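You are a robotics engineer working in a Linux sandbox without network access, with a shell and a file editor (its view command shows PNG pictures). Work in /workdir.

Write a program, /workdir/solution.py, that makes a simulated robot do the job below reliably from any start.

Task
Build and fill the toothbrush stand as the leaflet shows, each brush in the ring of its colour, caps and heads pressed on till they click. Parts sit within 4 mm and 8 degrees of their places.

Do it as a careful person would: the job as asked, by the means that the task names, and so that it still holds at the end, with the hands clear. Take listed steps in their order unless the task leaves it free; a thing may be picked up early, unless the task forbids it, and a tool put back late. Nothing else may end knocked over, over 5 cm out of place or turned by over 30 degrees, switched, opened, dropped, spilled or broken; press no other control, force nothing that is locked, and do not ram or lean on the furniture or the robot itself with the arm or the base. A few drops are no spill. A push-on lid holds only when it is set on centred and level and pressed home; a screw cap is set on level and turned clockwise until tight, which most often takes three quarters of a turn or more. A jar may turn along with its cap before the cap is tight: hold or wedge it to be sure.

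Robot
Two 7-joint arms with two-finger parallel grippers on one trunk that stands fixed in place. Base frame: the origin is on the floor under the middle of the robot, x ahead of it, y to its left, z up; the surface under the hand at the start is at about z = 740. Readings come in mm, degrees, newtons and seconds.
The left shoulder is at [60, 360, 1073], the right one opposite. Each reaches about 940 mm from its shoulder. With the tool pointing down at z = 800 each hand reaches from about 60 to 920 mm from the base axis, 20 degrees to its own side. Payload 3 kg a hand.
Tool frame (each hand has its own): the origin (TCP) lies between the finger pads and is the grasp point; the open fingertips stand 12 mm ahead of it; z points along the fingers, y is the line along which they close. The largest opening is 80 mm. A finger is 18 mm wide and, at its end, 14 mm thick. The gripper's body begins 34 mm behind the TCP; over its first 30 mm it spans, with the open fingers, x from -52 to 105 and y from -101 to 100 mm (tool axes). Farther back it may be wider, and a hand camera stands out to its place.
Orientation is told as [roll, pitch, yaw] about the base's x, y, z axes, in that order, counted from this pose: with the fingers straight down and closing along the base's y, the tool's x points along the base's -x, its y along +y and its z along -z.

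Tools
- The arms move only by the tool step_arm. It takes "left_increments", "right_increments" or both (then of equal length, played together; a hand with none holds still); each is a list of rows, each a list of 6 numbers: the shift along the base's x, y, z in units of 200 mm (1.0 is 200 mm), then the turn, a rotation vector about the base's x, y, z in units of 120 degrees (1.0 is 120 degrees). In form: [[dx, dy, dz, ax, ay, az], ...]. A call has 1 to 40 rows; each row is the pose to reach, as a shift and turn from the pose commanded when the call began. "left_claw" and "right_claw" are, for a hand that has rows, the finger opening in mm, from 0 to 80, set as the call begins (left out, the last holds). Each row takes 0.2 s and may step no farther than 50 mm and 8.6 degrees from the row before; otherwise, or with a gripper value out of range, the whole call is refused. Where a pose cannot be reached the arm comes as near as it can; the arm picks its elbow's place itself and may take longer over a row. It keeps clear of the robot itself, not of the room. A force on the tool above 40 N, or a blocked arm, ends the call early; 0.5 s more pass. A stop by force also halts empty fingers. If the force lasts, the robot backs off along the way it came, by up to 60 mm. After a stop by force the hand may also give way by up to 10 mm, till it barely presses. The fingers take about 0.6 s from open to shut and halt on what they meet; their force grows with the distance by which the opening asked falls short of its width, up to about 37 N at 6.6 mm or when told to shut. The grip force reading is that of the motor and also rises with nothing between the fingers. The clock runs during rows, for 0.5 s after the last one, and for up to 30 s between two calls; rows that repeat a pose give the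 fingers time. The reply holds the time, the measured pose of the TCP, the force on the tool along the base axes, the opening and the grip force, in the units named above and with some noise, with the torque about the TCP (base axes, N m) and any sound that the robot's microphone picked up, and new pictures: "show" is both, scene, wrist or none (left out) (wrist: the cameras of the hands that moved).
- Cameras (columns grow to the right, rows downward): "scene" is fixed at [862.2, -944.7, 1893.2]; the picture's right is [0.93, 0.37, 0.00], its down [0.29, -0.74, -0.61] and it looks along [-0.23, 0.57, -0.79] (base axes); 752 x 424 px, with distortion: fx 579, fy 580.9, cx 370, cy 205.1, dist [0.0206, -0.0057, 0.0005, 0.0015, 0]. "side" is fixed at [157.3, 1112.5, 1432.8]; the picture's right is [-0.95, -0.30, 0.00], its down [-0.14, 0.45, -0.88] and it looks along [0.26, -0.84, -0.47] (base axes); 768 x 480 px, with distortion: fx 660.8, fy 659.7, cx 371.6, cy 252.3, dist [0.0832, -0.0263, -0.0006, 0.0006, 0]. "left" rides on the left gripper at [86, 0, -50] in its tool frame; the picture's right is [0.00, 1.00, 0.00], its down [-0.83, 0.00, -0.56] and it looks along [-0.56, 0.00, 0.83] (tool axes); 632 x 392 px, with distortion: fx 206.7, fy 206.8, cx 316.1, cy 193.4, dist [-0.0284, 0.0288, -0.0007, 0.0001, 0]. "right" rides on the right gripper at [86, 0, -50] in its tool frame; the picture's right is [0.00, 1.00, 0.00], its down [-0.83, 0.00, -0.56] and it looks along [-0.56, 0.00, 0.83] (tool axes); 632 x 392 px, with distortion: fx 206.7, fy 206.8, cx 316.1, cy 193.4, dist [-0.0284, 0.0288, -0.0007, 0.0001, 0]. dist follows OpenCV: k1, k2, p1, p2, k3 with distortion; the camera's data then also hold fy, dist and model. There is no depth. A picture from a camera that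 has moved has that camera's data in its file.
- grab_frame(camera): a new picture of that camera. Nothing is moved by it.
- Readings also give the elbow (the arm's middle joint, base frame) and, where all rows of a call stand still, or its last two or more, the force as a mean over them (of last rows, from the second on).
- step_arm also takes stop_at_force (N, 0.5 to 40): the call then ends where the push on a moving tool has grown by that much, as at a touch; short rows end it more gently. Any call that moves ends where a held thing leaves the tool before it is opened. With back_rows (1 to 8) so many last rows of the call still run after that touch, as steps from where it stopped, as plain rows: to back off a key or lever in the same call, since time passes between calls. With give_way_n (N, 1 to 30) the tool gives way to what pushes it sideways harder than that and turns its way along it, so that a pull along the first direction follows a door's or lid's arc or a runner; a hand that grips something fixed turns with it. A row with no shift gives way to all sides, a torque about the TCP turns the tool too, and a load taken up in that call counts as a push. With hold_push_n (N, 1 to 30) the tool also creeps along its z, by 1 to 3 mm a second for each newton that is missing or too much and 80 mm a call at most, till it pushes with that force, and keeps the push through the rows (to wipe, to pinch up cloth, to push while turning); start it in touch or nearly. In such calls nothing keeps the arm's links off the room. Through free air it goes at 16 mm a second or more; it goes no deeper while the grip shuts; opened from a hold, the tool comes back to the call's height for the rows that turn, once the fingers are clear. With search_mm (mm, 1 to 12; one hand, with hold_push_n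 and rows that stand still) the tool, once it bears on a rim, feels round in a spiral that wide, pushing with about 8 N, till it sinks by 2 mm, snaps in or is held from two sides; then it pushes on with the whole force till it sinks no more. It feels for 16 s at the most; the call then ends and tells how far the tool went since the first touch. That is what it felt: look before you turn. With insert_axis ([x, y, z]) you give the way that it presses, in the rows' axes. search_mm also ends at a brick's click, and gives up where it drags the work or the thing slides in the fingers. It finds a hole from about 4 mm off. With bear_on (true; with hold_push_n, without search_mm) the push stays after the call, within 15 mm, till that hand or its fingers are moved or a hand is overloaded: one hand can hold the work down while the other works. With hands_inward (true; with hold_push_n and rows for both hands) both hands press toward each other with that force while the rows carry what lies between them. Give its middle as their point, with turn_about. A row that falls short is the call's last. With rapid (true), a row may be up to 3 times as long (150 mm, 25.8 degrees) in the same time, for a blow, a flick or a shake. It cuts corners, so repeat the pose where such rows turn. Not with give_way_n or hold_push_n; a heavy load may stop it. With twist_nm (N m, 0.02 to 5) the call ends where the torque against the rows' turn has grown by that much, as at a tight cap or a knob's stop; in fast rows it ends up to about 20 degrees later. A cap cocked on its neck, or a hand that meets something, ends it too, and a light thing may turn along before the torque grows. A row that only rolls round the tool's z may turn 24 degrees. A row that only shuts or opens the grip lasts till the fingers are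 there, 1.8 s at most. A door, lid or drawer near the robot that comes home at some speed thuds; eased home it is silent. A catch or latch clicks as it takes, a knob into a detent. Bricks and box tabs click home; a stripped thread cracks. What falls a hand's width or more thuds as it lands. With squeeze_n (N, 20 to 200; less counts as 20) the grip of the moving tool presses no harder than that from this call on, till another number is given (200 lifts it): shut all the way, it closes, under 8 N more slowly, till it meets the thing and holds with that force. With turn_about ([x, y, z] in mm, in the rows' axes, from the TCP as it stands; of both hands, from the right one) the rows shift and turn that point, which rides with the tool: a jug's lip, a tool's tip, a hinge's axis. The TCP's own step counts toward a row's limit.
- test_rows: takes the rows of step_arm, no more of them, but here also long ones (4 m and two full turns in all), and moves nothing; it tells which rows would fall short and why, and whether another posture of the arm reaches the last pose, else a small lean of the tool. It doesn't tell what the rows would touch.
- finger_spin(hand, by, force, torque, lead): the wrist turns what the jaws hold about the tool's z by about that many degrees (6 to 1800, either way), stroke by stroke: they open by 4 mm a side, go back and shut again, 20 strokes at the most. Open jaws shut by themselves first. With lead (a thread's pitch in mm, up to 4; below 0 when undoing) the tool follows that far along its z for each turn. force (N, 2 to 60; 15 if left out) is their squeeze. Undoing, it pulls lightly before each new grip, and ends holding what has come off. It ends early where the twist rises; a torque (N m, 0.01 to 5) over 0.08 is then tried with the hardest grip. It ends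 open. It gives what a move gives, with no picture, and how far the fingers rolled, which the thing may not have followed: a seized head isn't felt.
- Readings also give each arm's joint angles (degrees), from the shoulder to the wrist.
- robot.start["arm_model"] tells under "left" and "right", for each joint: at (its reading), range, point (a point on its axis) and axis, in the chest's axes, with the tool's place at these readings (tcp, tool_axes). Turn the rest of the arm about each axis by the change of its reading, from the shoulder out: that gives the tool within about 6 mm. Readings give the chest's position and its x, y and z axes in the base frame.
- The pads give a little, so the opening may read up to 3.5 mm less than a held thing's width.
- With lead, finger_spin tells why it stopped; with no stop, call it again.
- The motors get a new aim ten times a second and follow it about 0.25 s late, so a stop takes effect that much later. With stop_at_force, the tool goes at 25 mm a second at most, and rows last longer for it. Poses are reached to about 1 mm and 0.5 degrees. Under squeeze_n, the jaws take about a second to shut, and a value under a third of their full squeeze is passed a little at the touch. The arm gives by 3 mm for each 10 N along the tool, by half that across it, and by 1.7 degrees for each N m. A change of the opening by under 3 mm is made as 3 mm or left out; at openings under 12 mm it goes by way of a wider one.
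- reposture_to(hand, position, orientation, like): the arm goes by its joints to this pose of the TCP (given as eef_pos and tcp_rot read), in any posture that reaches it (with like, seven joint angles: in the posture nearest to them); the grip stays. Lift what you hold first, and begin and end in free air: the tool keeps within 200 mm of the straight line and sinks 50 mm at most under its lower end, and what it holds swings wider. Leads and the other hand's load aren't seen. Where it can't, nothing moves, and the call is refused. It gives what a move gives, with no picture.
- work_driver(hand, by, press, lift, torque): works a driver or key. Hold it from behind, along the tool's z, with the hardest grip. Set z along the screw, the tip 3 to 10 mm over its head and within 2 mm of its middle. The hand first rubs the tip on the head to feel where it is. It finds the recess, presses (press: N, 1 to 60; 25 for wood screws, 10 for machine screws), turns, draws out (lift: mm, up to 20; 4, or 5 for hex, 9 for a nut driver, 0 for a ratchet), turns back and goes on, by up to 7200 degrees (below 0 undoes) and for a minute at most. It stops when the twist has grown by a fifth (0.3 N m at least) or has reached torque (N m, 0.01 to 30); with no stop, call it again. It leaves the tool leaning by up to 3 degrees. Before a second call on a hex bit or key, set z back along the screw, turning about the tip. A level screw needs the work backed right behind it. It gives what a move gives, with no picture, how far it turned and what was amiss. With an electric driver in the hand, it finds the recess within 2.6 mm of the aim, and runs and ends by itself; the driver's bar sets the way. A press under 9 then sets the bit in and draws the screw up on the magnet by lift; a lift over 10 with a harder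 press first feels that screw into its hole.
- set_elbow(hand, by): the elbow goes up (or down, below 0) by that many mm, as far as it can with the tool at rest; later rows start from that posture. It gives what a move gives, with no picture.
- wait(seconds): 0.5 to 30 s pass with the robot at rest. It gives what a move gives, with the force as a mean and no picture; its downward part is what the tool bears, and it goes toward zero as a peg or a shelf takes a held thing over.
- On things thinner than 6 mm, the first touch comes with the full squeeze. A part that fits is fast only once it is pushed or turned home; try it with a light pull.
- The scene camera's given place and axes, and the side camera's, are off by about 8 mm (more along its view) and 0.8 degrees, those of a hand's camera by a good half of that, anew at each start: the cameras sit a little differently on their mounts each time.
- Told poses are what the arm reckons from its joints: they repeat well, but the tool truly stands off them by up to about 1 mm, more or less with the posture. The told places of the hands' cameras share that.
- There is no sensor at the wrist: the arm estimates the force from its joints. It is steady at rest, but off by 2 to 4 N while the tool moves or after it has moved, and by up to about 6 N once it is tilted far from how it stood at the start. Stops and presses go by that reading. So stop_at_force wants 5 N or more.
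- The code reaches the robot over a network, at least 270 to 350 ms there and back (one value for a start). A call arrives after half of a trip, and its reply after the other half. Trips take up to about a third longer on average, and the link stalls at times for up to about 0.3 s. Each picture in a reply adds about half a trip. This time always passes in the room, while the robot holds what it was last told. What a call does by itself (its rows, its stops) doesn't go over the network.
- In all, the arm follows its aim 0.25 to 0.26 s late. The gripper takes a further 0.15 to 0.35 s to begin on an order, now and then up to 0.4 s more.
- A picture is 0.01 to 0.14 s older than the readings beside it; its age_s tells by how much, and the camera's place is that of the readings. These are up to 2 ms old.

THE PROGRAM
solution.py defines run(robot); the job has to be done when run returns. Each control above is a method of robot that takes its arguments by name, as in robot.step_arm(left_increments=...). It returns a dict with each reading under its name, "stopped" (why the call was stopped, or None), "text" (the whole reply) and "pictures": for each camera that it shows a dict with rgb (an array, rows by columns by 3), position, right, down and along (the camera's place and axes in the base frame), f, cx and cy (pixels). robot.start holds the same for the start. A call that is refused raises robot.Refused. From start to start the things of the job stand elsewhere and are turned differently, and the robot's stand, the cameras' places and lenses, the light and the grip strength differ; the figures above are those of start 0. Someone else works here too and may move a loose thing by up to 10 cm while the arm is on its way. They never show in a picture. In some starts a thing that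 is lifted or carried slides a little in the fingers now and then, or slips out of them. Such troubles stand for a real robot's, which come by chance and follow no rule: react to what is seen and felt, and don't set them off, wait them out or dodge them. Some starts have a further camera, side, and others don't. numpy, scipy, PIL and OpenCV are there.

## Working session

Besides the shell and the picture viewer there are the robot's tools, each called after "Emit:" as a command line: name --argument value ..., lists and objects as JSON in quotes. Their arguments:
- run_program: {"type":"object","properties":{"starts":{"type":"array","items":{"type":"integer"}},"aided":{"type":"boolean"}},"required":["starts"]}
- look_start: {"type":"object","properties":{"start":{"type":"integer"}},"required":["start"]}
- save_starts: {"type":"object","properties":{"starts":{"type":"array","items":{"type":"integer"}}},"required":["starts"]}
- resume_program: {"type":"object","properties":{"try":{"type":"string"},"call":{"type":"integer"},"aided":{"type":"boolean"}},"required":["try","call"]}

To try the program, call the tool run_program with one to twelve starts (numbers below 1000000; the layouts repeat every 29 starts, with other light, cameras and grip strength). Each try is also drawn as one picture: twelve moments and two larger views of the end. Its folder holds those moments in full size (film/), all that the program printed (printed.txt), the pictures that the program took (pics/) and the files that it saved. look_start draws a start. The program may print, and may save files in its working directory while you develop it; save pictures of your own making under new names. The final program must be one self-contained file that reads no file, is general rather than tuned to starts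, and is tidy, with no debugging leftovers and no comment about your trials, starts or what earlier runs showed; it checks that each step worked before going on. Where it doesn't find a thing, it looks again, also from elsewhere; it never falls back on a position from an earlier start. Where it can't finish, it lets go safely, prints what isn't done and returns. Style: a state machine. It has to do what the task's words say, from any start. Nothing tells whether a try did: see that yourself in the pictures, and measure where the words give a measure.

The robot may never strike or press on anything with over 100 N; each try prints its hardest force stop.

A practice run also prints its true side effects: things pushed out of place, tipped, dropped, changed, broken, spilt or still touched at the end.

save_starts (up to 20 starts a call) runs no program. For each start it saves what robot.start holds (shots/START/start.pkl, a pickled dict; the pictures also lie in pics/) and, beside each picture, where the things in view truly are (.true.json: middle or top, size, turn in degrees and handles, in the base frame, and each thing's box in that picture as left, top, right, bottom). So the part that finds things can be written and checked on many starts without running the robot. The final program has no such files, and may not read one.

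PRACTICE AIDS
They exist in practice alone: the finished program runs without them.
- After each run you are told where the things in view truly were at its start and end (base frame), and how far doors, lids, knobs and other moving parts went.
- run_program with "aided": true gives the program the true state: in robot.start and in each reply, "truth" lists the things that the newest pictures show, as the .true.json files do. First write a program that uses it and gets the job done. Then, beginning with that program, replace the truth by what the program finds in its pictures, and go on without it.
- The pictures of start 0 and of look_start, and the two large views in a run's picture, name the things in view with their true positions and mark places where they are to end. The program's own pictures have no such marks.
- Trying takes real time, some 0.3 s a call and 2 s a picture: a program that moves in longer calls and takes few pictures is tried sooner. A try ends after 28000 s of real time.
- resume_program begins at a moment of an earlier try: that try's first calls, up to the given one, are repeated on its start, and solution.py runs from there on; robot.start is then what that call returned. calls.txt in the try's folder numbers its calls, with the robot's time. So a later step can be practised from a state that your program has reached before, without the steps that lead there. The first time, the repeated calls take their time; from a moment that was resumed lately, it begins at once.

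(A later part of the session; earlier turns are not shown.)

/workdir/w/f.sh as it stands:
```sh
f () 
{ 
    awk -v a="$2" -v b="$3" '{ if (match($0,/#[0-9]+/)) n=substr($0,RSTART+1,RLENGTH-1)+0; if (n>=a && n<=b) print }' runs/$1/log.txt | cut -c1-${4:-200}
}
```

```bash
cd /workdir/w; sed -n 331,620p p/60_job.py; cat tail.py
```

```text
        if share <= SURE:
            if self.tries % 3 == 2:
                return self.scan
            part.pose = self.trails.get(part, part.pose) if self.tries % 3 == 0 else part.pose
            return self.find
        self.trails.pop(self.lost.pop(0), None)
        return self.next_step

    # ------------------------------------------------------ states: doing a step

    def next_step(self):
        """Ticks off a part that is in its seat and goes on with what is most urgent."""
        if self.giving_up:
            return self.finish
        if self.lost:
            return self.find
        if self.arm.part:
            return self.carry
        for part in self.spare_parts():
            if part in self.clicked or (self.in_seat(part) and not HANDLING[part.kind].clicks):
                part.join(self.base.group)
                part.height, self.placed[self.step] = TABLE + self.step.place[2], part
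                break
        step = next((step for step in STEPS if step not in self.placed), None)
        if step is None:
            return self.inspect if self.inspections < 2 else self.finish
        if step != self.step:
            self.step, self.tries, self.setbacks = step, 0, []
        return self.plan

    def plan(self):
        """Picks the part, the arm and the grip for the present step."""
        self.count_try()
        self.arm.raise_elbow()
        if self.arm.is_twisted:
            self.park()
        for thing in self.base.group:
            thing.level()

        def cost(way):
            yaw = heading(way.part.pose * way.grip.pose)
            return way.cost + 8 * sum(arm is way.arm and abs(wrap(yaw - tried)) < 25 for arm, tried in self.setbacks)

        parts = [part for part in self.spare_parts() if self.in_seat(part, HANDLING[part.kind].entry)] or self.spare_parts()
        for way in sorted(ways_to_seat(self.arms, parts, self.seat(), self.obstacles, self.table), key=cost):
            pick, place = way.part.pose * way.grip.pose, way.end.pose * way.grip.pose
            self.use(way.arm)
            over = [tool.raised(max(pick.p[2], place.p[2]) + 100 - tool.p[2]) for tool in (pick, place)]
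            if self.arm.can_follow(self.arm.route(over[0], self.obstacles) + [pick] + over + [place]):
                self.way, self.part = way, way.part
                return self.approach
        if length(self.arm.pose.p - self.arm.home.p) < 20:
            raise GiveUp
        self.park()
        return self.plan

    def approach(self):
        """Comes down over the part, measuring it on the way."""
        part, self.views = self.part, []
        for gap in (60, 8):
            tool = part.pose * self.way.grip.pose
            goal = tool.raised(self.headroom(tool) + gap)
            self.views.append(self.arm.move(goal, look=True) if self.views else self.go(goal, True, self.way.opening))
            if not self.track(self.views, part):
                self.lost.append(part)
            self.notice_moves()
            if self.lost:
                return self.next_step
        return self.grasp

    def grasp(self):
        """Lowers the fingers round the part, shuts them and measures how it sits between them."""
        arm, part, over = self.arm, self.part, self.arm.pose
        tool = part.pose * self.way.grip.pose
        arm.move(Pose((*tool.p[:2], over.p[2] - 4), tool.R))
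        arm.feel(tool, 10, 3.5)
        if not arm.stopped:
            self.views.append(arm.look())
            if self.track(self.views[-1:], part) and self.track(self.views, part):
                view = arm.grip(0, look=True)
                if abs(arm.opening - self.way.grip.width) < 5:
                    adjust([view], {part: (0.1, 2, 0.03, 0.3, 0.05, 1)}, self.scene, frame=arm.pose)
                    self.scene.remove(part)
                    part.join([])
                    arm.hold(part)
                    self.misses = self.slides = 0
                    return self.lower if self.clicks and self.in_seat(part, self.entry - 3) else self.carry
                arm.grip(self.way.opening)
        self.setbacks.append((arm, heading(tool)))
        self.lost.append(part)
        arm.move(Pose((*arm.pose.p[:2], over.p[2] + 40), over.R))
        return self.next_step

    def carry(self):
        if self.way.to_seat and crowding(self.tool_for(0), self.way.opening, self.obstacles) == np.inf:
            return self.set_down
        self.views = [self.go(self.tool_for(self.entry + 40), look=True)]
        if self.way.to_seat:
            return self.align
        self.arm.move(self.tool_for(14))
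        return self.lower

    def align(self):
        """Brings the part down towards its counterpart, measuring both on the way."""
        arm = self.arm
        for gap in (24, 9):
            if not self.track_stand():
                return self.next_step
            self.views.append(arm.move(self.tool_for(self.entry + gap), look=True))
            pose = self.slides < 3 and shifted_in_hand(self.views[-2:], self.scene, self.misses > 0)
            if pose and self.part.kind == 'cap':
                if self.tries < 6:
                    return self.set_down
            elif pose:
                self.part.pose, arm.in_hand = pose, arm.pose.inverse() * pose
                self.slides += 1
                return self.carry
        return self.insert if self.track_stand() else self.next_step

    def insert(self):
        """Brings the part to rest just over the way in, as often as it takes to be exact."""
        arm, goal, error = self.arm, self.tool_for(self.entry + 2), np.zeros(3)
        for allowed in (0.35, 0.4, 0.45, 0.55, 0.7):
            aim = goal.shifted(error / 2)
            arm.call([aim.shifted((2.5, 2.5, 5))] + [aim.raised(height) for height in (4, 3, 2, 1, 0)], stop_at_force=12)
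            if arm.stopped or arm.pose.p[2] > aim.p[2] + 2:
                return self.missed
            error = (self.part.pose.p - self.target().p) * (1, 1, 0)
            if length(error) < allowed:
                break
        return self.lower

    def lower(self):
        """Lowers the part till it bears on something, and a little harder if it sticks on its way in."""
        arm = self.arm
        arm.feel(arm.pose.raised(-self.height() - (7 if self.way.to_seat else 13)), 8, 1.2 if self.entry < 30 else 2.0)
        if not self.way.to_seat:
            return self.release
        if self.clicks:
            return self.press if self.height() < self.entry - 2.5 else self.missed
        if 2.5 < self.height() < self.entry - 0.8:
            arm.feel(arm.pose.raised(-self.height() - 9), 15, 1.2)
        return self.release if self.height() < min(self.entry, 10) - 3.5 else self.missed

    def missed(self):
        """The part stands on a rim: by turns it is measured anew and feels for the way in."""
        arm, height = self.arm, self.height()
        self.misses, self.slides = self.misses + 1, 0
        if self.misses > MOST_MISSES:
            return self.set_down
        if self.misses % 2 == 0:
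            arm.call([arm.pose] * 3, hold_push_n=10, search_mm=3, insert_axis=[0, 0, -1])
            if self.height() < height - 1.8:
                return self.lower
        self.views = [arm.move(arm.pose.raised(self.entry + 40 - self.height()), look=True, step=15)]
        return self.align

    def press(self):
        """Presses a cap or a head on till it clicks."""
        for force, depth in ((26, 14), (34, 24)):
            if not self.arm.heard_click:
                self.arm.feel(self.arm.pose.raised(-self.height() - depth), force, 1.0)
        return self.release if self.arm.heard_click or self.part.kind == 'cap' else self.missed

    def push_home(self):
        """Presses with shut fingertips on a cap that sits on its pin but has not clicked."""
        arm, top = self.arm, self.part.pose.apply((0, 0, self.part.skeleton[:, 2].max()))
        axes = arm.pose.R
        tool = Pose(top - axes @ (FINGER_HALF_WIDTH * np.clip(-12 * axes[2, 0], -1, 1), 0, FINGER_TIP), axes)
        arm.grip(0)
        arm.move(tool.raised(20), tool.raised(6), step=15)
        arm.feel(tool.raised(-22), 32, 1.0)
        if arm.heard_click or length(arm.pose.p - tool.p) < 4:
            self.clicked.add(self.part)
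        arm.move(tool.raised(50), step=15)
        return self.next_step

    def set_down(self):
        """Chooses a bare place for the held part, so that it can be taken anew."""
        arm, part = self.arm, self.part
        self.count_try()
        arm.move(arm.pose.raised(np.clip(self.entry + 40 - self.height(), 0, 120)), step=15)
        grip = Grip(arm.in_hand.inverse(), self.way.grip.width, 0)
        ends = [end._replace(cost=rank / 2) for rank, place in enumerate(free_spots(part, [arm], self.obstacles, self.table))
                for end in spot_ends(part, place, self.obstacles, self.table)]
        for way in best(transfers([arm], part, [grip], ends, self.obstacles), count=40):
            if arm.can_follow(arm.route(way.end.pose * grip.pose, self.obstacles)):
                self.way = way
                return self.carry
        raise GiveUp

    def release(self):
        arm, part, target = self.arm, self.part, self.target()
        if self.clicks and arm.heard_click:
            self.clicked.add(part)
        arm.grip(self.way.opening)
        part.pose, part.height = target, None
        self.scene.append(part)
        return self.verify

    def verify(self):
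        """Draws the hand off the part and checks where the part has stayed."""
        arm, part = self.arm, self.part
        over = arm.pose.raised(self.headroom(arm.pose))
        self.views = [arm.move(over.raised(gap), look=True, step=15) for gap in (6, 50)]
        self.notice_moves()
        if not self.way.to_seat:
            part.pose = part.pose.raised(TABLE - part.points[:, 2].min())
            if part.origin.lean < TOPPLED and self.track(self.views, part, STANDING) \
                    and belief(self.views, part, self.scene) > SURE:
                part.height = TABLE
                return self.next_step
            self.lost.insert(0, part)
            return self.finish if self.giving_up else self.examine
        self.track_stand()
        part.pose = self.target()
        if part not in self.clicked:
            if not self.track(self.views, part, LET_GO):
                self.lost.append(part)
            elif part.kind == 'cap' and self.in_seat(part, 4):
                return self.push_home
        return self.next_step

    def inspect(self):
        """Looks round the finished stand and takes up again any step whose part has left it."""
        self.inspections += 1
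        self.views = self.look_at(self.base, 330, (5, -12, 5))
        if self.track_stand():
            for step, part in list(self.placed.items()):
                if part not in self.clicked and quality(self.views, part, self.scene)[1] > 40 \
                        and coverage(self.views, part, self.scene) < 0.2:
                    del self.placed[step]
                    self.step, self.tries = step, 0
                    self.lost.append(part)
        return self.next_step if self.lost else self.finish

    # ----------------------------------------------------------- states: trouble

    def slipped(self):
        """The part has fallen out of the fingers."""
        part = self.part
        part.pose, part.height = upright(*part.centre[:2], TABLE, part.pose.yaw), None
        self.scene.append(part)
        self.lost.insert(0, part)
        self.arm.move(self.arm.pose.raised(60), claw=self.way.opening)
        self.robot.wait(seconds=3)
        return self.next_step

    def back_off(self):
        """The arm was held up: it rises and tries again."""
        arm = self.arm
        self.setbacks.append((arm, heading(arm.pose)))
        with contextlib.suppress(Blocked, self.robot.Refused):
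            arm.move(arm.pose.raised(40))
            arm.raise_elbow()
        self.count_try()
        if not self.calibrated:
            return self.refine if self.base in self.scene else self.survey
        return self.set_down if arm.part else self.next_step

    def give_up(self):
        """Sets down what the hand holds, or failing that lowers it on to whatever is under it."""
        arm, first = self.arm, not self.giving_up
        self.giving_up, self.tries = True, 0
        if arm.part and first:
            return self.set_down
        if arm.part:
            with contextlib.suppress(Slipped, Blocked, self.robot.Refused):
                arm.feel(arm.pose.raised(TABLE - 5 - arm.part.points[:, 2].min()), 8, 4.0)
                arm.grip(self.way.opening)
                arm.move(arm.pose.raised(120))
        return self.finish

    def finish(self):
        """Takes the hand away and tells what is not done."""
        try:
            self.go(self.arm.home)
        except (Slipped, Blocked, self.robot.Refused):
            print('A hand could not be taken back to its place.')
        missing = [str(Thing(step.kind, Pose(), step.colour)) for step in STEPS if step not in self.placed]
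        print(f'Not done: {", ".join(missing)}.' if missing else 'The stand is built and filled.')


def run(robot):
    Job(robot).run()


# ======================= development wrapper
import pickle as _pk, time as _tm, traceback as _tb
np.set_printoptions(suppress=True, linewidth=200, precision=1)
_LOG = []; _G = dict(n=0, t=0, job=None, truth=[], views=[])
def _log(*a):
    with open('log.txt', 'a') as f: print(*a, file=f)
def _ps(P): return f'{P.p} y{P.yaw:.1f} l{P.lean:.1f}'
def _snap(j):
    return [(t.kind, t.colour, t.pose.p.copy(), t.pose.R.copy()) for t in j.scene]
_call = Arm.call
def _c(self, poses, look=False, claw=None, **o):
    goal = poses[-1]
    try: r = _call(self, poses, look, claw, **o)
    except Slipped:
        _log('   SLIPPED', self.pose.p, self.opening, self.stopped); raise
    _log(f"   #{_G['n']} t{r['t']:.0f} {self.name[0]} n{len(poses)} {self.pose.p} h{heading(self.pose):.0f}/{180-self.pose.lean:.0f} e{self.pose.p-goal.p} {length(to_vector(self.pose.R@goal.R.T)):.1f} F{r[self.name+'_wrist_force']} w{self.opening} q3:{self.joints[2]:.0f}",
         o or '', r.get('heard') or '', (self.stopped or '')[15:(260 if 'search_mm' in o else 75)], 'LOOK' if look else '')
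    if look:
        v = r['view']; v.n = _G['n']; v.rec = dict(n=_G['n'], hand=self.name, pic={k: x for k, x in r['pictures'][self.name].items() if k != 'rgb'}, p=self.pose.p, R=self.pose.R, w=self.opening, state=_G.get('state'), truth=r.get('truth'),
            mount=self.lens.mount.copy(), hue=self.lens.hue, scene=_snap(_G['job']), q=r[self.name + '_joint angles'], load=[(t.kind, t.colour, t.pose.p.copy(), t.pose.R.copy()) for t in v.load])
        _G['views'].append(v.rec)
    return r
Arm.call = _c
_cf = Arm.can_follow
def _cf2(self, goals):
    r = _cf(self, goals)
    if not r: _log('   cannot follow', self.name, goals[-1].p, round(heading(goals[-1])), _G['last'].get('text', '')[:300].replace('\n', ' | '))
    return r
Arm.can_follow = _cf2
_adjust = adjust
def adjust(views, freedoms, scene, *a, **k):
    old = {t: t.pose for t in freedoms}
    _adjust(views, freedoms, scene, *a, **k)
    if k.get('calibrate'): _log('  calib', [(x.name, np.round(x.lens.mount, 2).tolist()) for x in _G['job'].arms])
    elif not _G.get('quiet'):
        for t in freedoms:
            q = quality(views, t, scene); ax = views[-1].tool.R
            _log(f'  fit {t} v{len(views)} d(tool){np.round((t.pose.p-old[t].p)@ax,2).tolist()} r{to_vector(t.pose.R@old[t].R.T)@ax} -> {_ps(t.pose)} q{q[0]:.2f}/{q[1]} c{coverage(views,t,scene):.2f}')
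_search = search
def search(views, thing, *a, **k):
    q = _G.get('quiet'); _G['quiet'] = True; t0 = _tm.process_time()
    try: r = _search(views, thing, *a, **k)
    finally: _G['quiet'] = q
    _log(f'  search {thing} {r[0]:.2f} {_ps(r[1])} {_tm.process_time()-t0:.1f}s'); return r
def _quiet(f, tell):
    def g(*a, **k):
        q = _G.get('quiet'); _G['quiet'] = True; t0 = _tm.process_time()
        try: r = f(*a, **k)
        finally: _G['quiet'] = q
        tell(r, *a); return r
    return g
def _tell_shift(r, views, *a):
    if r:
        l = views[-1].load[0].pose; ax = stance(heading(views[-1].tool)); _log(f'  SHIFT {(r.p-l.p)@ax} r{to_vector(r.R@l.R.T)@ax}'); print(f"shift #{_G['n']} {views[-1].load[0].kind}", end='; ')
shifted_in_hand = _quiet(shifted_in_hand, _tell_shift)
locate = _quiet(locate, lambda r, v, t, *a: _log(f'  locate {t} {r[0]:.2f} {_ps(r[1])}'))
orient = _quiet(orient, lambda r, v, t, S: _log(f'  orient {t} {_ps(t.pose)} centre {t.centre} axis {np.round(t.pose.R[:,2],2).tolist()} b{belief(v,t,S):.2f}'))
_STATES = [n for n, f in vars(Job).items() if callable(f) and n not in ('run', '__init__') and f.__code__.co_firstlineno >= Job.survey.__code__.co_firstlineno and f.__code__.co_argcount == 1]
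def _wrap(name, f):
    def g(self):
        _G['state'] = name
        extra = ''
        if name == 'approach': w = self.way; extra = f'{w.part} {w.arm.name} cost {w.cost:.1f} spin {w.end.spin} end {w.end.pose.p} tilt {180-(w.part.pose*w.grip.pose).lean:.0f}>{180-(w.end.pose*w.grip.pose).lean:.0f}'
        if name in ('press', 'release', 'missed', 'lower'): extra = f'height {self.height():.1f} err(tool) {(self.part.pose.p-self.target().p)@stance(heading(self.arm.pose))} heard {self.arm.heard_click}'
        if name in ('find', 'examine'): extra = f'{self.lost[0]} {_ps(self.lost[0].pose)}'
        if name == 'insert': extra = f'target {_ps(self.target())}'
        _log(f"== {name} #{_G['n']} {self.step and (self.step.kind, self.step.colour, self.step.place[0])} {extra}")
        if name in ('missed', 'find', 'scan', 'slipped', 'back_off', 'give_up', 'set_down') or (name == 'plan' and self.tries): print(name, f"#{_G['n']}", self.step and self.step.kind, extra[:12], end='; ')
        if name in ('plan', 'find', 'slipped', 'inspect', 'carry'): _save(self, name)
        return f(self)
    g.__name__ = name
    return g
def _save(j, name):
    import io, os
    class P(_pk.Pickler):
        def persistent_id(s, o):
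            if o is j.robot: return 'robot'
            if isinstance(o, View): return 'view'
            if isinstance(o, type) and o.__name__ in globals() and o.__module__ == Job.__module__: return 'class:' + o.__name__
    os.makedirs('states', exist_ok=True)
    with open(f"states/{_G['n']:04d}_{name}.pkl", 'wb') as f: P(f).dump(vars(j))
def _load(path, robot):
    class U(_pk.Unpickler):
        def persistent_load(s, i): return robot if i == 'robot' else None if i == 'view' else globals()[i[6:]]
    return U(open(path, 'rb')).load()
for _n in _STATES: setattr(Job, _n, _wrap(_n, getattr(Job, _n)))
class _Robot:
    def __init__(s, r): s._r = r
    def __getattr__(s, k):
        f = getattr(s._r, k)
        if k in ('start', 'Refused'): return f
        def g(**kw):
            _G['n'] += 1
            try: _G['last'] = r = f(**kw)
            except s._r.Refused as e: _log('   REFUSED', k, e); raise
            return r
        return g
def run(robot):
    t0 = _tm.process_time(); robot = _Robot(robot)
    if RESUME:
        j = Job.__new__(Job); j.__dict__.update(_load(RESUME, robot)); j.views = []
        _G['n'] = int(RESUME.split('/')[-1][:4]); j.survey = getattr(j, RESUME.split('/')[-1][5:-4])
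        for a in j.arms: a.read(robot.start)
    else: j = Job(robot)
    _G['job'] = j
    try: j.run()
    except Exception: _log(_tb.format_exc()); print(_tb.format_exc()[-600:])
    finally:
        _pk.dump(_G['views'], open('views.pkl', 'wb')); print(f"| placed {len(j.placed)} calls {_G['n']} cpu {_tm.process_time()-t0:.0f}")
```

```bash
cd /workdir; . w/f.sh; f 021_start173 262 300 230
```

```text
   #262 t606 r n1 [715.3  51.  897.4] h58/7 e[ -2.   -1.2 -14. ] 0.4 F[0.6, -1.6, 3.6] w8.3 q3:10    
== release #262 ('head', 'pink', -78.0) height -0.2 err(tool) [-0.8 -0.7  0.2] heard True
   #263 t608 r n2 [715.4  50.9 897.4] h57/7 e[ 0.1 -0.1  0. ] 0.5 F[-0.3, -2.1, 2.1] w32.4 q3:10    
== verify #263 ('head', 'pink', -78.0) 
   #264 t610 r n5 [715.5  51.4 945.5] h57/7 e[0.1 0.5 0.3] 0.0 F[0.7, -1.6, 2.6] w32.4 q3:10    LOOK
   #265 t612 r n4 [715.2  50.8 988.4] h57/7 e[-0.2 -0.1 -0.8] 0.0 F[0.1, -1.8, 1.4] w32.4 q3:11    LOOK
  fit base v2 d(tool)[0.14, 0.1, -0.14] r[-0.  0.  0.] -> [683.1 -31.9 740. ] y-82.6 l0.0 q0.96/335 c1.00
  fit shelf v2 d(tool)[-0.17, -0.08, 0.16] r[0. 0. 0.] -> [723.4 -26.9 805.8] y-83.0 l0.0 q0.71/348 c0.93
  fit pink handle v2 d(tool)[0.03, 0.11, -0.06] r[ 0.  0. -0.] -> [713.   50.9 748.2] y-82.6 l0.2 q0.74/284 c0.96
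== next_step #265 ('head', 'pink', -78.0) 
== plan #265 ('head', 'green', -26.0) 
== approach #266 ('head', 'green', -26.0) green head right cost 2.5 spin 0 end [719.9  -1.3 860. ] tilt 0>0
   #267 t618 r n19 [ 753.3 -409.5  884.4] h-62/0 e[-0.4 -0.   0.1] 0.4 F[0.7, -1.5, 2.8] w32.4 q3:-16    LOOK
  fit green head v1 d(tool)[-0.45, 0.23, -0.0] r[0. 0. 0.] -> [ 754.1 -409.8  746. ] y-102.8 l0.0 q0.86/186 c0.75
   #268 t620 r n3 [ 754.6 -409.9  833. ] h-63/0 e[ 0.5 -0.2  0.7] 0.2 F[0.7, -1.6, 0.6] w32.4 q3:-15    LOOK
  fit green head v2 d(tool)[-0.02, 0.1, -0.02] r[0. 0. 0.] -> [ 754.2 -409.7  746. ] y-102.8 l0.0 q0.87/383 c0.72
== grasp #268 ('head', 'green', -26.0) 
   #269 t621 r n1 [ 754.6 -409.9  828.5] h-63/0 e[ 0.4 -0.2 -0.5] 0.1 F[-0.1, -2.0, 1.1] w32.4 q3:-14    
   #270 t625 r n14 [ 754.3 -409.1  782.9] h-63/0 e[0.1 0.6 0.5] 0.1 F[0.4, -1.5, 1.8] w32.4 q3:-13 {'stop_at_force': 10}   
   #271 t626 r n1 [ 754.2 -409.1  783.1] h-63/0 e[-0.1  0.   0.2] 0.0 F[0.5, -1.6, 1.9] w32.4 q3:-13    LOOK
  fit green head v1 d(tool)[-0.12, 0.31, 0.1] r[-0. -0.  0.] -> [ 754.5 -409.7  745.9] y-102.8 l0.0 q0.80/193 c0.47
  fit green head v3 d(tool)[0.07, -0.18, 0.06] r[ 0. -0.  0.] -> [ 754.3 -409.7  745.9] y-102.8 l0.0 q0.84/576 c0.75
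   #272 t628 r n2 [ 754.1 -409.   781.9] h-63/0 e[-0.1  0.1 -1.2] 0.0 F[-0.2, -2.1, 2.7] w9.0 q3:-13    LOOK
  fit green head v1 d(tool)[-0.07, 0.33, -0.01] r[ 0.2 -0.   0.1] -> [ 754.7 -409.6  745.9] y-102.9 l0.2 q0.74/144 c0.18
== carry #272 ('head', 'green', -26.0) 
   #273 t634 r n24 [718.8  -1.4 952.7] h-43/0 e[-0.3 -0.4  0.7] 0.2 F[0.9, -1.6, 2.3] w9.7 q3:-7    LOOK
== align #273 ('head', 'green', -26.0) 
  fit base v1 d(tool)[-0.45, -0.3, -0.16] r[-0.   0.   0.3] -> [683.2 -32.5 740.2] y-82.9 l0.0 q0.93/334 c0.95
  fit shelf v1 d(tool)[0.1, 0.37, 0.02] r[-0.   0.  -0.2] -> [723.7 -27.3 806.1] y-83.1 l0.0 q0.69/248 c0.94
  fit green handle v1 d(tool)[0.02, 0.16, -0.04] r[ 0.1  0.  -0. ] -> [720.3  -1.9 748.2] y-82.8 l0.2 q0.78/202 c0.92
   #274 t635 r n2 [719.4  -1.  935.5] h-43/0 e[-0.4  0.4 -0.7] 0.2 F[-0.2, -3.0, 1.5] w9.7 q3:-6    LOOK
  SHIFT [ 0.   0.  15.6] r[-0.  0. -0.]
== carry #274 ('head', 'green', -26.0) 
   #275 t639 r n6 [719.9  -1.8 968.2] h-43/0 e[ 0.1 -0.4  0.4] 0.2 F[0.6, -3.0, 0.9] w9.7 q3:-7    LOOK
== align #275 ('head', 'green', -26.0) 
  fit base v1 d(tool)[0.12, 0.17, 0.02] r[-0.  0.  0.] -> [683.2 -32.2 740.1] y-82.9 l0.0 q0.93/338 c0.96
  fit shelf v1 d(tool)[0.1, -0.0, -0.1] r[-0.  0. -0.] -> [723.7 -27.  806.2] y-83.1 l0.0 q0.71/251 c0.95
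  fit green handle v1 d(tool)[0.08, -0.01, -0.03] r[ 0. -0. -0.] -> [720.3  -1.6 748.2] y-82.8 l0.2 q0.76/204 c0.91
   #276 t640 r n2 [719.9  -1.2 952. ] h-43/0 e[ 0.1 -0.   0.2] 0.3 F[1.2, -2.3, 0.1] w9.7 q3:-6    LOOK
  fit base v2 d(tool)[-0.02, -0.12, -0.08] r[-0.  0. -0.] -> [683.2 -32.3 740.2] y-82.9 l0.0 q0.94/674 c0.93
  fit shelf v2 d(tool)[-0.05, 0.04, 0.02] r[-0.  0. -0.] -> [723.7 -27.1 806.3] y-83.1 l0.0 q0.69/491 c0.93
  fit green handle v2 d(tool)[0.07, -0.05, -0.07] r[ 0.  0. -0.] -> [720.1  -1.7 748.4] y-82.8 l0.2 q0.77/406 c0.87
   #277 t643 r n2 [719.7  -1.  937.2] h-43/0 e[-0.   0.2  0.3] 0.3 F[-1.3, -1.4, 2.7] w9.7 q3:-6    LOOK
  fit base v3 d(tool)[-0.03, 0.03, 0.1] r[-0.  0.  0.] -> [683.2 -32.3 740.1] y-82.9 l0.0 q0.94/1008 c0.95
  fit shelf v3 d(tool)[0.01, 0.01, -0.09] r[-0.  0.  0.] -> [723.7 -27.1 806.3] y-83.1 l0.0 q0.70/740 c0.95
  fit green handle v3 d(tool)[0.11, -0.04, -0.09] r[ 0.  0. -0.] -> [720.   -1.7 748.3] y-82.8 l0.2 q0.77/599 c0.86
== insert #277 ('head', 'green', -26.0) target [720.5  -1.5 860.3] y-82.9 l0.0
   #278 t647 r n6 [720.3  -1.2 929.3] h-43/0 e[ 0.6  0.1 -0.6] 0.4 F[0.3, -0.8, 1.4] w9.7 q3:-6 {'stop_at_force': 12}   
   #279 t649 r n6 [719.6  -1.4 930. ] h-43/0 e[-0.6 -0.2  0.1] 0.3 F[-0.1, 0.1, 3.9] w9.7 q3:-6 {'stop_at_force': 12}   
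   #280 t651 r n6 [719.8  -1.  929.9] h-43/0 e[ 0.3  0.3 -0. ] 0.5 F[0.6, -2.2, 2.1] w9.7 q3:-6 {'stop_at_force': 12}   
   #281 t653 r n6 [719.3  -1.5 929.9] h-43/0 e[-0.5 -0.5 -0. ] 0.4 F[-0.1, -1.9, -0.1] w9.7 q3:-6 {'stop_at_force': 12}   
   #282 t655 r n6 [719.8  -1.1 930. ] h-43/0 e[0.2 0.4 0.1] 0.3 F[-0.7, -1.4, -0.5] w9.7 q3:-6 {'stop_at_force': 12}   
== lower #282 ('head', 'green', -26.0) height 18.1 err(tool) [  0.2  -0.  -18.1] heard False
   #283 t660 r n21 [720.2  -0.9 906.8] h-43/0 e[0.4 0.2 1.9] 0.3 F[0.1, -2.2, 4.8] w9.7 q3:-6 {'stop_at_force': 8}   
   #284 t661 r n1 [720.2  -0.9 906.8] h-43/0 e[-0.4 -0.2 -1.9] 0.1 F[0.3, -1.9, 2.1] w9.7 q3:-6    
== press #284 ('head', 'green', -26.0) height -5.1 err(tool) [-0.   0.6  5.1] heard False
   #285 t664 r n9 [721.4  -0.8 902.2] h-43/0 e[1.2 0.1 4.3] 0.2 F[0.8, -1.9, 7.4] w9.7 q3:-6 {'stop_at_force': 26}   
   #286 t665 r n1 [721.3  -0.8 902.2] h-43/0 e[-1.3 -0.1 -4.3] 0.2 F[1.0, -1.6, 1.3] w9.7 q3:-6    
   #287 t669 r n15 [723.6   0.1 900. ] h-43/1 e[ 2.3  0.9 12.1] 0.5 F[-0.8, -1.3, 19.6] w9.4 q3:-6 {'stop_at_force': 34}   
   #288 t670 r n1 [723.4   0.  900.1] h-43/0 e[ -2.5  -1.  -12. ] 0.5 F[0.2, -1.4, 2.9] w9.4 q3:-6    
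== missed #288 ('head', 'green', -26.0) height -11.8 err(tool) [-1.7  3.4 11.8] heard False
   #289 t672 r n6 [723.6  -0.1 967.7] h-43/0 e[ 0.2 -0.1 -0.2] 0.0 F[-1.2, -2.0, -0.4] w9.4 q3:-6    LOOK
== align #289 ('head', 'green', -26.0) 
  fit base v1 d(tool)[-0.11, 0.01, 0.03] r[-0. -0. -0.] -> [683.3 -32.4 740.1] y-82.9 l0.0 q0.94/335 c0.94
  fit shelf v1 d(tool)[-0.22, 0.29, -0.05] r[-0.   0.  -0.2] -> [724.1 -27.1 806.3] y-82.9 l0.0 q0.70/229 c0.95
  fit green handle v1 d(tool)[0.36, 0.0, 0.01] r[ 0.  -0.2 -0. ] -> [719.8  -1.5 748.3] y-82.8 l0.2 q0.24/198 c0.03
   #290 t673 r n2 [720.1  -1.6 952.4] h-43/0 e[ 0.3 -0.3  0.5] 0.1 F[0.6, -0.8, -0.2] w9.4 q3:-6    LOOK
  SHIFT [0.  0.  6.2] r[-0.  0. -0.]
== carry #290 ('head', 'green', -26.0) 
   #291 t677 r n6 [720.3  -1.3 973.3] h-43/0 e[ 0.5  0.  -0.8] 0.1 F[-1.3, -1.4, 1.2] w9.4 q3:-6    LOOK
== align #291 ('head', 'green', -26.0) 
  fit base v1 d(tool)[0.06, 0.1, -0.17] r[-0.  0. -0.] -> [683.3 -32.3 740.3] y-82.9 l0.0 q0.93/344 c0.93
  fit shelf v1 d(tool)[0.53, -0.68, 0.13] r[-0.   0.  -0.4] -> [723.3 -27.1 806.3] y-82.5 l0.0 q0.77/247 c0.94
  fit green handle v1 d(tool)[0.31, -0.55, 0.01] r[-0.3 -0.2  0. ] -> [719.5  -1.8 748.5] y-82.8 l0.1 q0.22/200 c0.00
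   #292 t678 r n2 [719.2  -0.5 958.4] h-43/0 e[-0.6  0.7  0.1] 0.1 F[-0.4, -1.2, -0.3] w9.4 q3:-6    LOOK
  SHIFT [-6.7 -0.   4.2] r[-0.  -6.5  0. ]
== carry #292 ('head', 'green', -26.0) 
   #293 t682 r n6 [720.1  -1.8 979.5] h-43/6 e[ 0.  -0.4  0.6] 0.3 F[-1.4, -0.6, 1.8] w9.4 q3:-4    LOOK
== align #293 ('head', 'green', -26.0) 
  fit base v1 d(tool)[0.04, -0.0, 0.22] r[ 0. -0. -0.] -> [683.3 -32.3 740. ] y-82.8 l0.0 q0.95/375 c0.93
  fit shelf v1 d(tool)[0.01, -0.06, -0.08] r[-0.  -0.   0.1] -> [723.2 -27.1 806.2] y-82.6 l0.0 q0.80/197 c0.90
  fit green handle v1 d(tool)[0.01, 0.18, 0.0] r[ 0.1 -0.   0. ] -> [720.2  -1.4 748.3] y-82.8 l0.3 q0.00/206 c0.00
   #294 t683 r n2 [720.7  -1.3 966.6] h-43/6 e[0.7 0.  3.9] 0.4 F[0.9, -2.5, 9.8] w9.4 q3:-4    LOOK
  fit base v2 d(tool)[0.0, -0.04, -0.16] r[-0. -0.  0.] -> [683.2 -32.3 740.2] y-82.9 l0.0 q0.95/749 c0.93
  fit shelf v2 d(tool)[0.19, 0.17, -0.02] r[ 0.   0.  -0.1] -> [723.2 -26.9 806.4] y-82.6 l0.0 q0.75/446 c0.90
  fit green handle v2 d(tool)[0.15, -1.32, -0.0] r[-0.9 -0.1 -0.1] -> [719.1  -2.5 748.4] y-82.8 l0.7 q0.17/403 c0.03
   #295 t686 r n2 [722.4  -2.1 962.8] h-43/6 e[ 2.4 -0.7 15. ] 0.9 F[2.3, -4.7, 27.9] w9.4 q3:-4  snap  LOOK
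== back_off #295 ('head', 'green', -26.0) 
   #296 t688 r n2 [719.2  -1.5 982.9] h-43/6 e[ -3.2   0.6 -19.9] 1.0 F[0.4, -0.4, 0.4] w9.4 q3:-4    
== set_down #296 ('head', 'green', -26.0) 
   #297 t689 r n1 [719.1  -1.6 983.5] h-43/6 e[-0.1 -0.1  0.6] 0.1 F[-0.1, -1.7, 0.8] w9.4 q3:-4    
== carry #298 ('head', 'green', -26.0) 
   #299 t693 r n14 [ 544.4 -250.6  861.4] h-51/7 e[ 5.  -0.8 12. ] 3.8 F[3.5, -4.3, 21.6] w18.7 q3:-9    LOOK
== back_off #299 ('head', 'green', -26.0) 
   #300 t694 r n2 [ 539.2 -250.1  889.5] h-50/6 e[ -5.2   0.5 -11.9] 4.0 F[0.1, -2.3, 1.2] w7.9 q3:-12    
== set_down #300 ('head', 'green', -26.0) 
```

```bash
cd /workdir/w; cat s2.py s5.py st.py t23.py; sed -n 1,80p dev.py
```

```text
from dev import *
R=load_run(sys.argv[1]); ims=[]
for a in sys.argv[2:]:
    k,ns=a.split(':')
    for n in map(int,ns.split(',')):
        r=R[n]; v=rview(r); S=things_of(r['scene'])
        t=min([t for t in S+v.load if t.kind==k],key=lambda t:length(t.centre-v.tool.p))
        u=v.project(t.points); c=(u.min(0)+u.max(0))/2; h=max(30,(u.max(0)-u.min(0)).max()/2+8); f=200/h
        M=np.array([[f,0,200-f*c[0]],[0,f,200-f*c[1]]]); im=cv2.warpAffine(np.clip(v.image*1.35,0,255),M,(400,400),flags=cv2.INTER_CUBIC).clip(0,255).astype(np.uint8)
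        e=Edges(v,t,S)
        if len(e.points):
          for p,ok in zip(e.placed()[1],e.matched()): cv2.circle(im,tuple(int(x) for x in np.round(M@np.r_[p,1])),1,(0,255,0) if ok else (255,0,0),-1)
        cv2.putText(im,f"{n}",(4,14),0,.5,(255,255,0)); ims.append(im)
save('a.png',tile(ims,4))
from dev import *
R=load_run(sys.argv[1]); ims=[]
for n in map(int,sys.argv[2].split(',')):
    r=R[n]; v=rview(r); S=things_of(r['scene']); ks=sys.argv[3].split(',') if len(sys.argv)>3 else []
    im=overlay(v,[t for t in S+v.load if t.kind in ks],S,2,(116,0,516,392),1.4); cv2.putText(im,f"{n}",(4,20),0,.7,(255,255,0),2); ims.append(im)
save('a.png',tile(ims,2))
from dev import *
import dev, geo
class FakeRobot:
    Refused=Exception
def load_state(run,name):
    import glob
    path=sorted(glob.glob(f'/workdir/runs/{run}/states/{name}*'))[0]
    class U(pickle.Unpickler):
        def persistent_load(s,i): return FakeRobot if i=='robot' else None if i=='view' else getattr(dev,i[6:])
    j=Job.__new__(Job); j.__dict__.update(U(open(path,'rb')).load()); return j
from st import *
j=load_state(sys.argv[1],sys.argv[2]); t0=time.time()
for t in j.base.group: t.level()
W=sorted(ways_to_seat(j.arms,j.spare_parts(),j.seat(),j.obstacles,j.table),key=lambda w:w.cost)
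print(len(W),time.time()-t0,j.seat().p)
for w in W[:8]:
    a=w.part.pose*w.grip.pose; b=w.end.pose*w.grip.pose
    print(w.arm.name,'%.1f'%w.cost,w.end.spin,w.end.pose.p,'yaw %.0f'%w.end.pose.yaw,'grip',w.grip.pose.p,'h%.0f/%.0f'%(heading(a),180-a.lean),'spare %.0f %.0f'%(w.arm.posture(a).spare,w.arm.posture(b).spare))
p=j.spare_parts()[0]; p.pose=upright(600,0,740,-90)
for w in best(transfers(j.arms,p,standing_grips(p),seat_ends(j.seat(),p.kind),j.obstacles),count=5):
    b=w.end.pose*w.grip.pose; print(w.arm.name,'%.1f'%w.cost,w.grip.pose.p,'h%.0f/%.0f'%(heading(b),180-b.lean),w.arm.posture(b),w.arm.posture(b.raised(120)).spare)
import glob, pickle, sys, time
for _f in sorted(glob.glob('/workdir/w/p/*.py')): exec(compile(open(_f).read(),_f,'exec'))
np.set_printoptions(suppress=True,linewidth=200,precision=2)
def rpy(r): return Rotation.from_euler('xyz',r,degrees=True).as_matrix()@np.diag([-1.,1,-1])
def lenses(M=None):
    L={h:Lens() for h in('left','right')}
    for h in M or (): L[h].mount=M[h].copy()
    return L
def mkview(d,mounts): return View(d['pic'],Pose(d['pos'],rpy(d['rot'])),d.get('w',80),mounts[d['hand']])
KN={'bamboo base':'base','brush shelf':'shelf','pin cap':'cap','rinsing cup':'cup','sand timer':'timer','side board':'board','toothpaste dispenser':'dispenser'}
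def from_truth(T,fixtures=True):
    S=[]
    for t in T:
        n=t['name']; col='white'
        if n in KN: k=KN[n]
        else: col,_,k=n.split()
        S.append(Thing(k,upright(t['centre'][0],t['centre'][1],t['foot_top_z'][0],t['yaw']),col))
    if fixtures:
        B=[t for t in S if t.kind=='board']
        if len(B)==2: S.append(Thing('holder',upright(*(B[0].pose.p+B[1].pose.p)[:2]/2,740,B[0].pose.yaw)))
        for t in [t for t in S if t.kind=='shelf']: S.append(Thing('rest',upright(*t.pose.p[:2],740,t.pose.yaw)))
        H={t.colour:t for t in S if t.kind=='handle'}
        if len(H)==4:
            d=H['blue'].pose.p-H['green'].pose.p; yaw=np.degrees(np.arctan2(d[1],d[0])); c=np.mean([t.pose.p for t in H.values()],0)
            P=upright(c[0],c[1],740,yaw)*Pose((0,-20,0)); S=[t for t in S if t.kind!='head']; S.append(Thing('rack',P))
            for x,col in zip((-75,-25,25,75),('blue','pink','orange','green')): S.append(Thing('head',P*Pose((x,-29,6)),col))
    return S
def overlay(view,things,scene,f=3,crop=None,gain=1.25):
    im=np.clip(view.image*gain*(0.6+0.4*view.usable[...,None]),0,255).astype(np.uint8)
    im=cv2.resize(im,None,fx=f,fy=f,interpolation=cv2.INTER_CUBIC)
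    for t in things:
        e=Edges(view,t,scene)
        if not len(e.points): continue
        for u,ok in zip(e.placed()[1],e.matched()):
            c=tuple(int(v) for v in np.round((u+.5)*f-.5)); cv2.circle(im,c,1,(0,255,0) if ok else (255,0,0),-1)
    if crop is not None: im=im[max(0,int(crop[1]*f)):int(crop[3]*f),max(0,int(crop[0]*f)):int(crop[2]*f)]
    return im
def save(n,rgb): cv2.imwrite(n,rgb[:,:,::-1])
def tile(ims,cols):
    h=max(i.shape[0] for i in ims); w=max(i.shape[1] for i in ims)
    ims=[np.pad(i,((0,h-i.shape[0]),(0,w-i.shape[1]),(0,0))) for i in ims]
    while len(ims)%cols: ims.append(ims[0]*0)
    return np.vstack([np.hstack(ims[i:i+cols]) for i in range(0,len(ims),cols)])
def run_data(s):
    D=pickle.load(open(f'/workdir/runs/008_start{s}/D.pkl','rb')); T={}
    for d in D:
        if d['tag']=='survey':
            for t in d['truth']: T[(t['name'],tuple(t['centre']))]=t
    return D,list(T.values())
def things_of(rows):
    return [Thing(k,Pose(p,R),c) for k,c,p,R in rows]
def load_run(name):
    import os
    d=glob.glob(f'/workdir/runs/{name}*')[0]; R=pickle.load(open(d+'/views.pkl','rb')); out={}
    F=sorted((f for f in glob.glob(d+'/pics/*.png') if '/000_' not in f),key=lambda f:int(os.path.basename(f).split('_')[0]))
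    import json
    J=[json.load(open(f[:-4]+'.json')) for f in F]; i=0
    for r in R:
        for k in range(i,len(F)):
            if np.abs(np.array(J[k]['position'])-np.array(r['pic']['position'])).max()<0.06: i=k+1; r['file']=F[k]; out[r['n']]=r; break
    return out
def rview(r,lens=None):
    if lens is None: lens=Lens(); lens.mount=r['mount'].copy(); lens.hue=r['hue']
    f=r['file']
    pic=dict(r['pic'],rgb=cv2.imread(f)[:,:,::-1].copy()); L=things_of(r['load'])
    return View(pic,Pose(r['p'],r['R']),r['w'],lens,L[0] if L else None)
def zoom(view,things,scene,at,half=(70,50),f=4):
    u=view.project(np.asarray(at,float)); u=np.clip(u,half,view.size-np.array(half))
    return overlay(view,things,scene,f,(u[0]-half[0],u[1]-half[1],u[0]+half[0],u[1]+half[1]))
```

```bash
cd /workdir/w; python3 s2.py 021_start173 head:272,273,274,275,276,277,289,290
```

```text
(no output)
```

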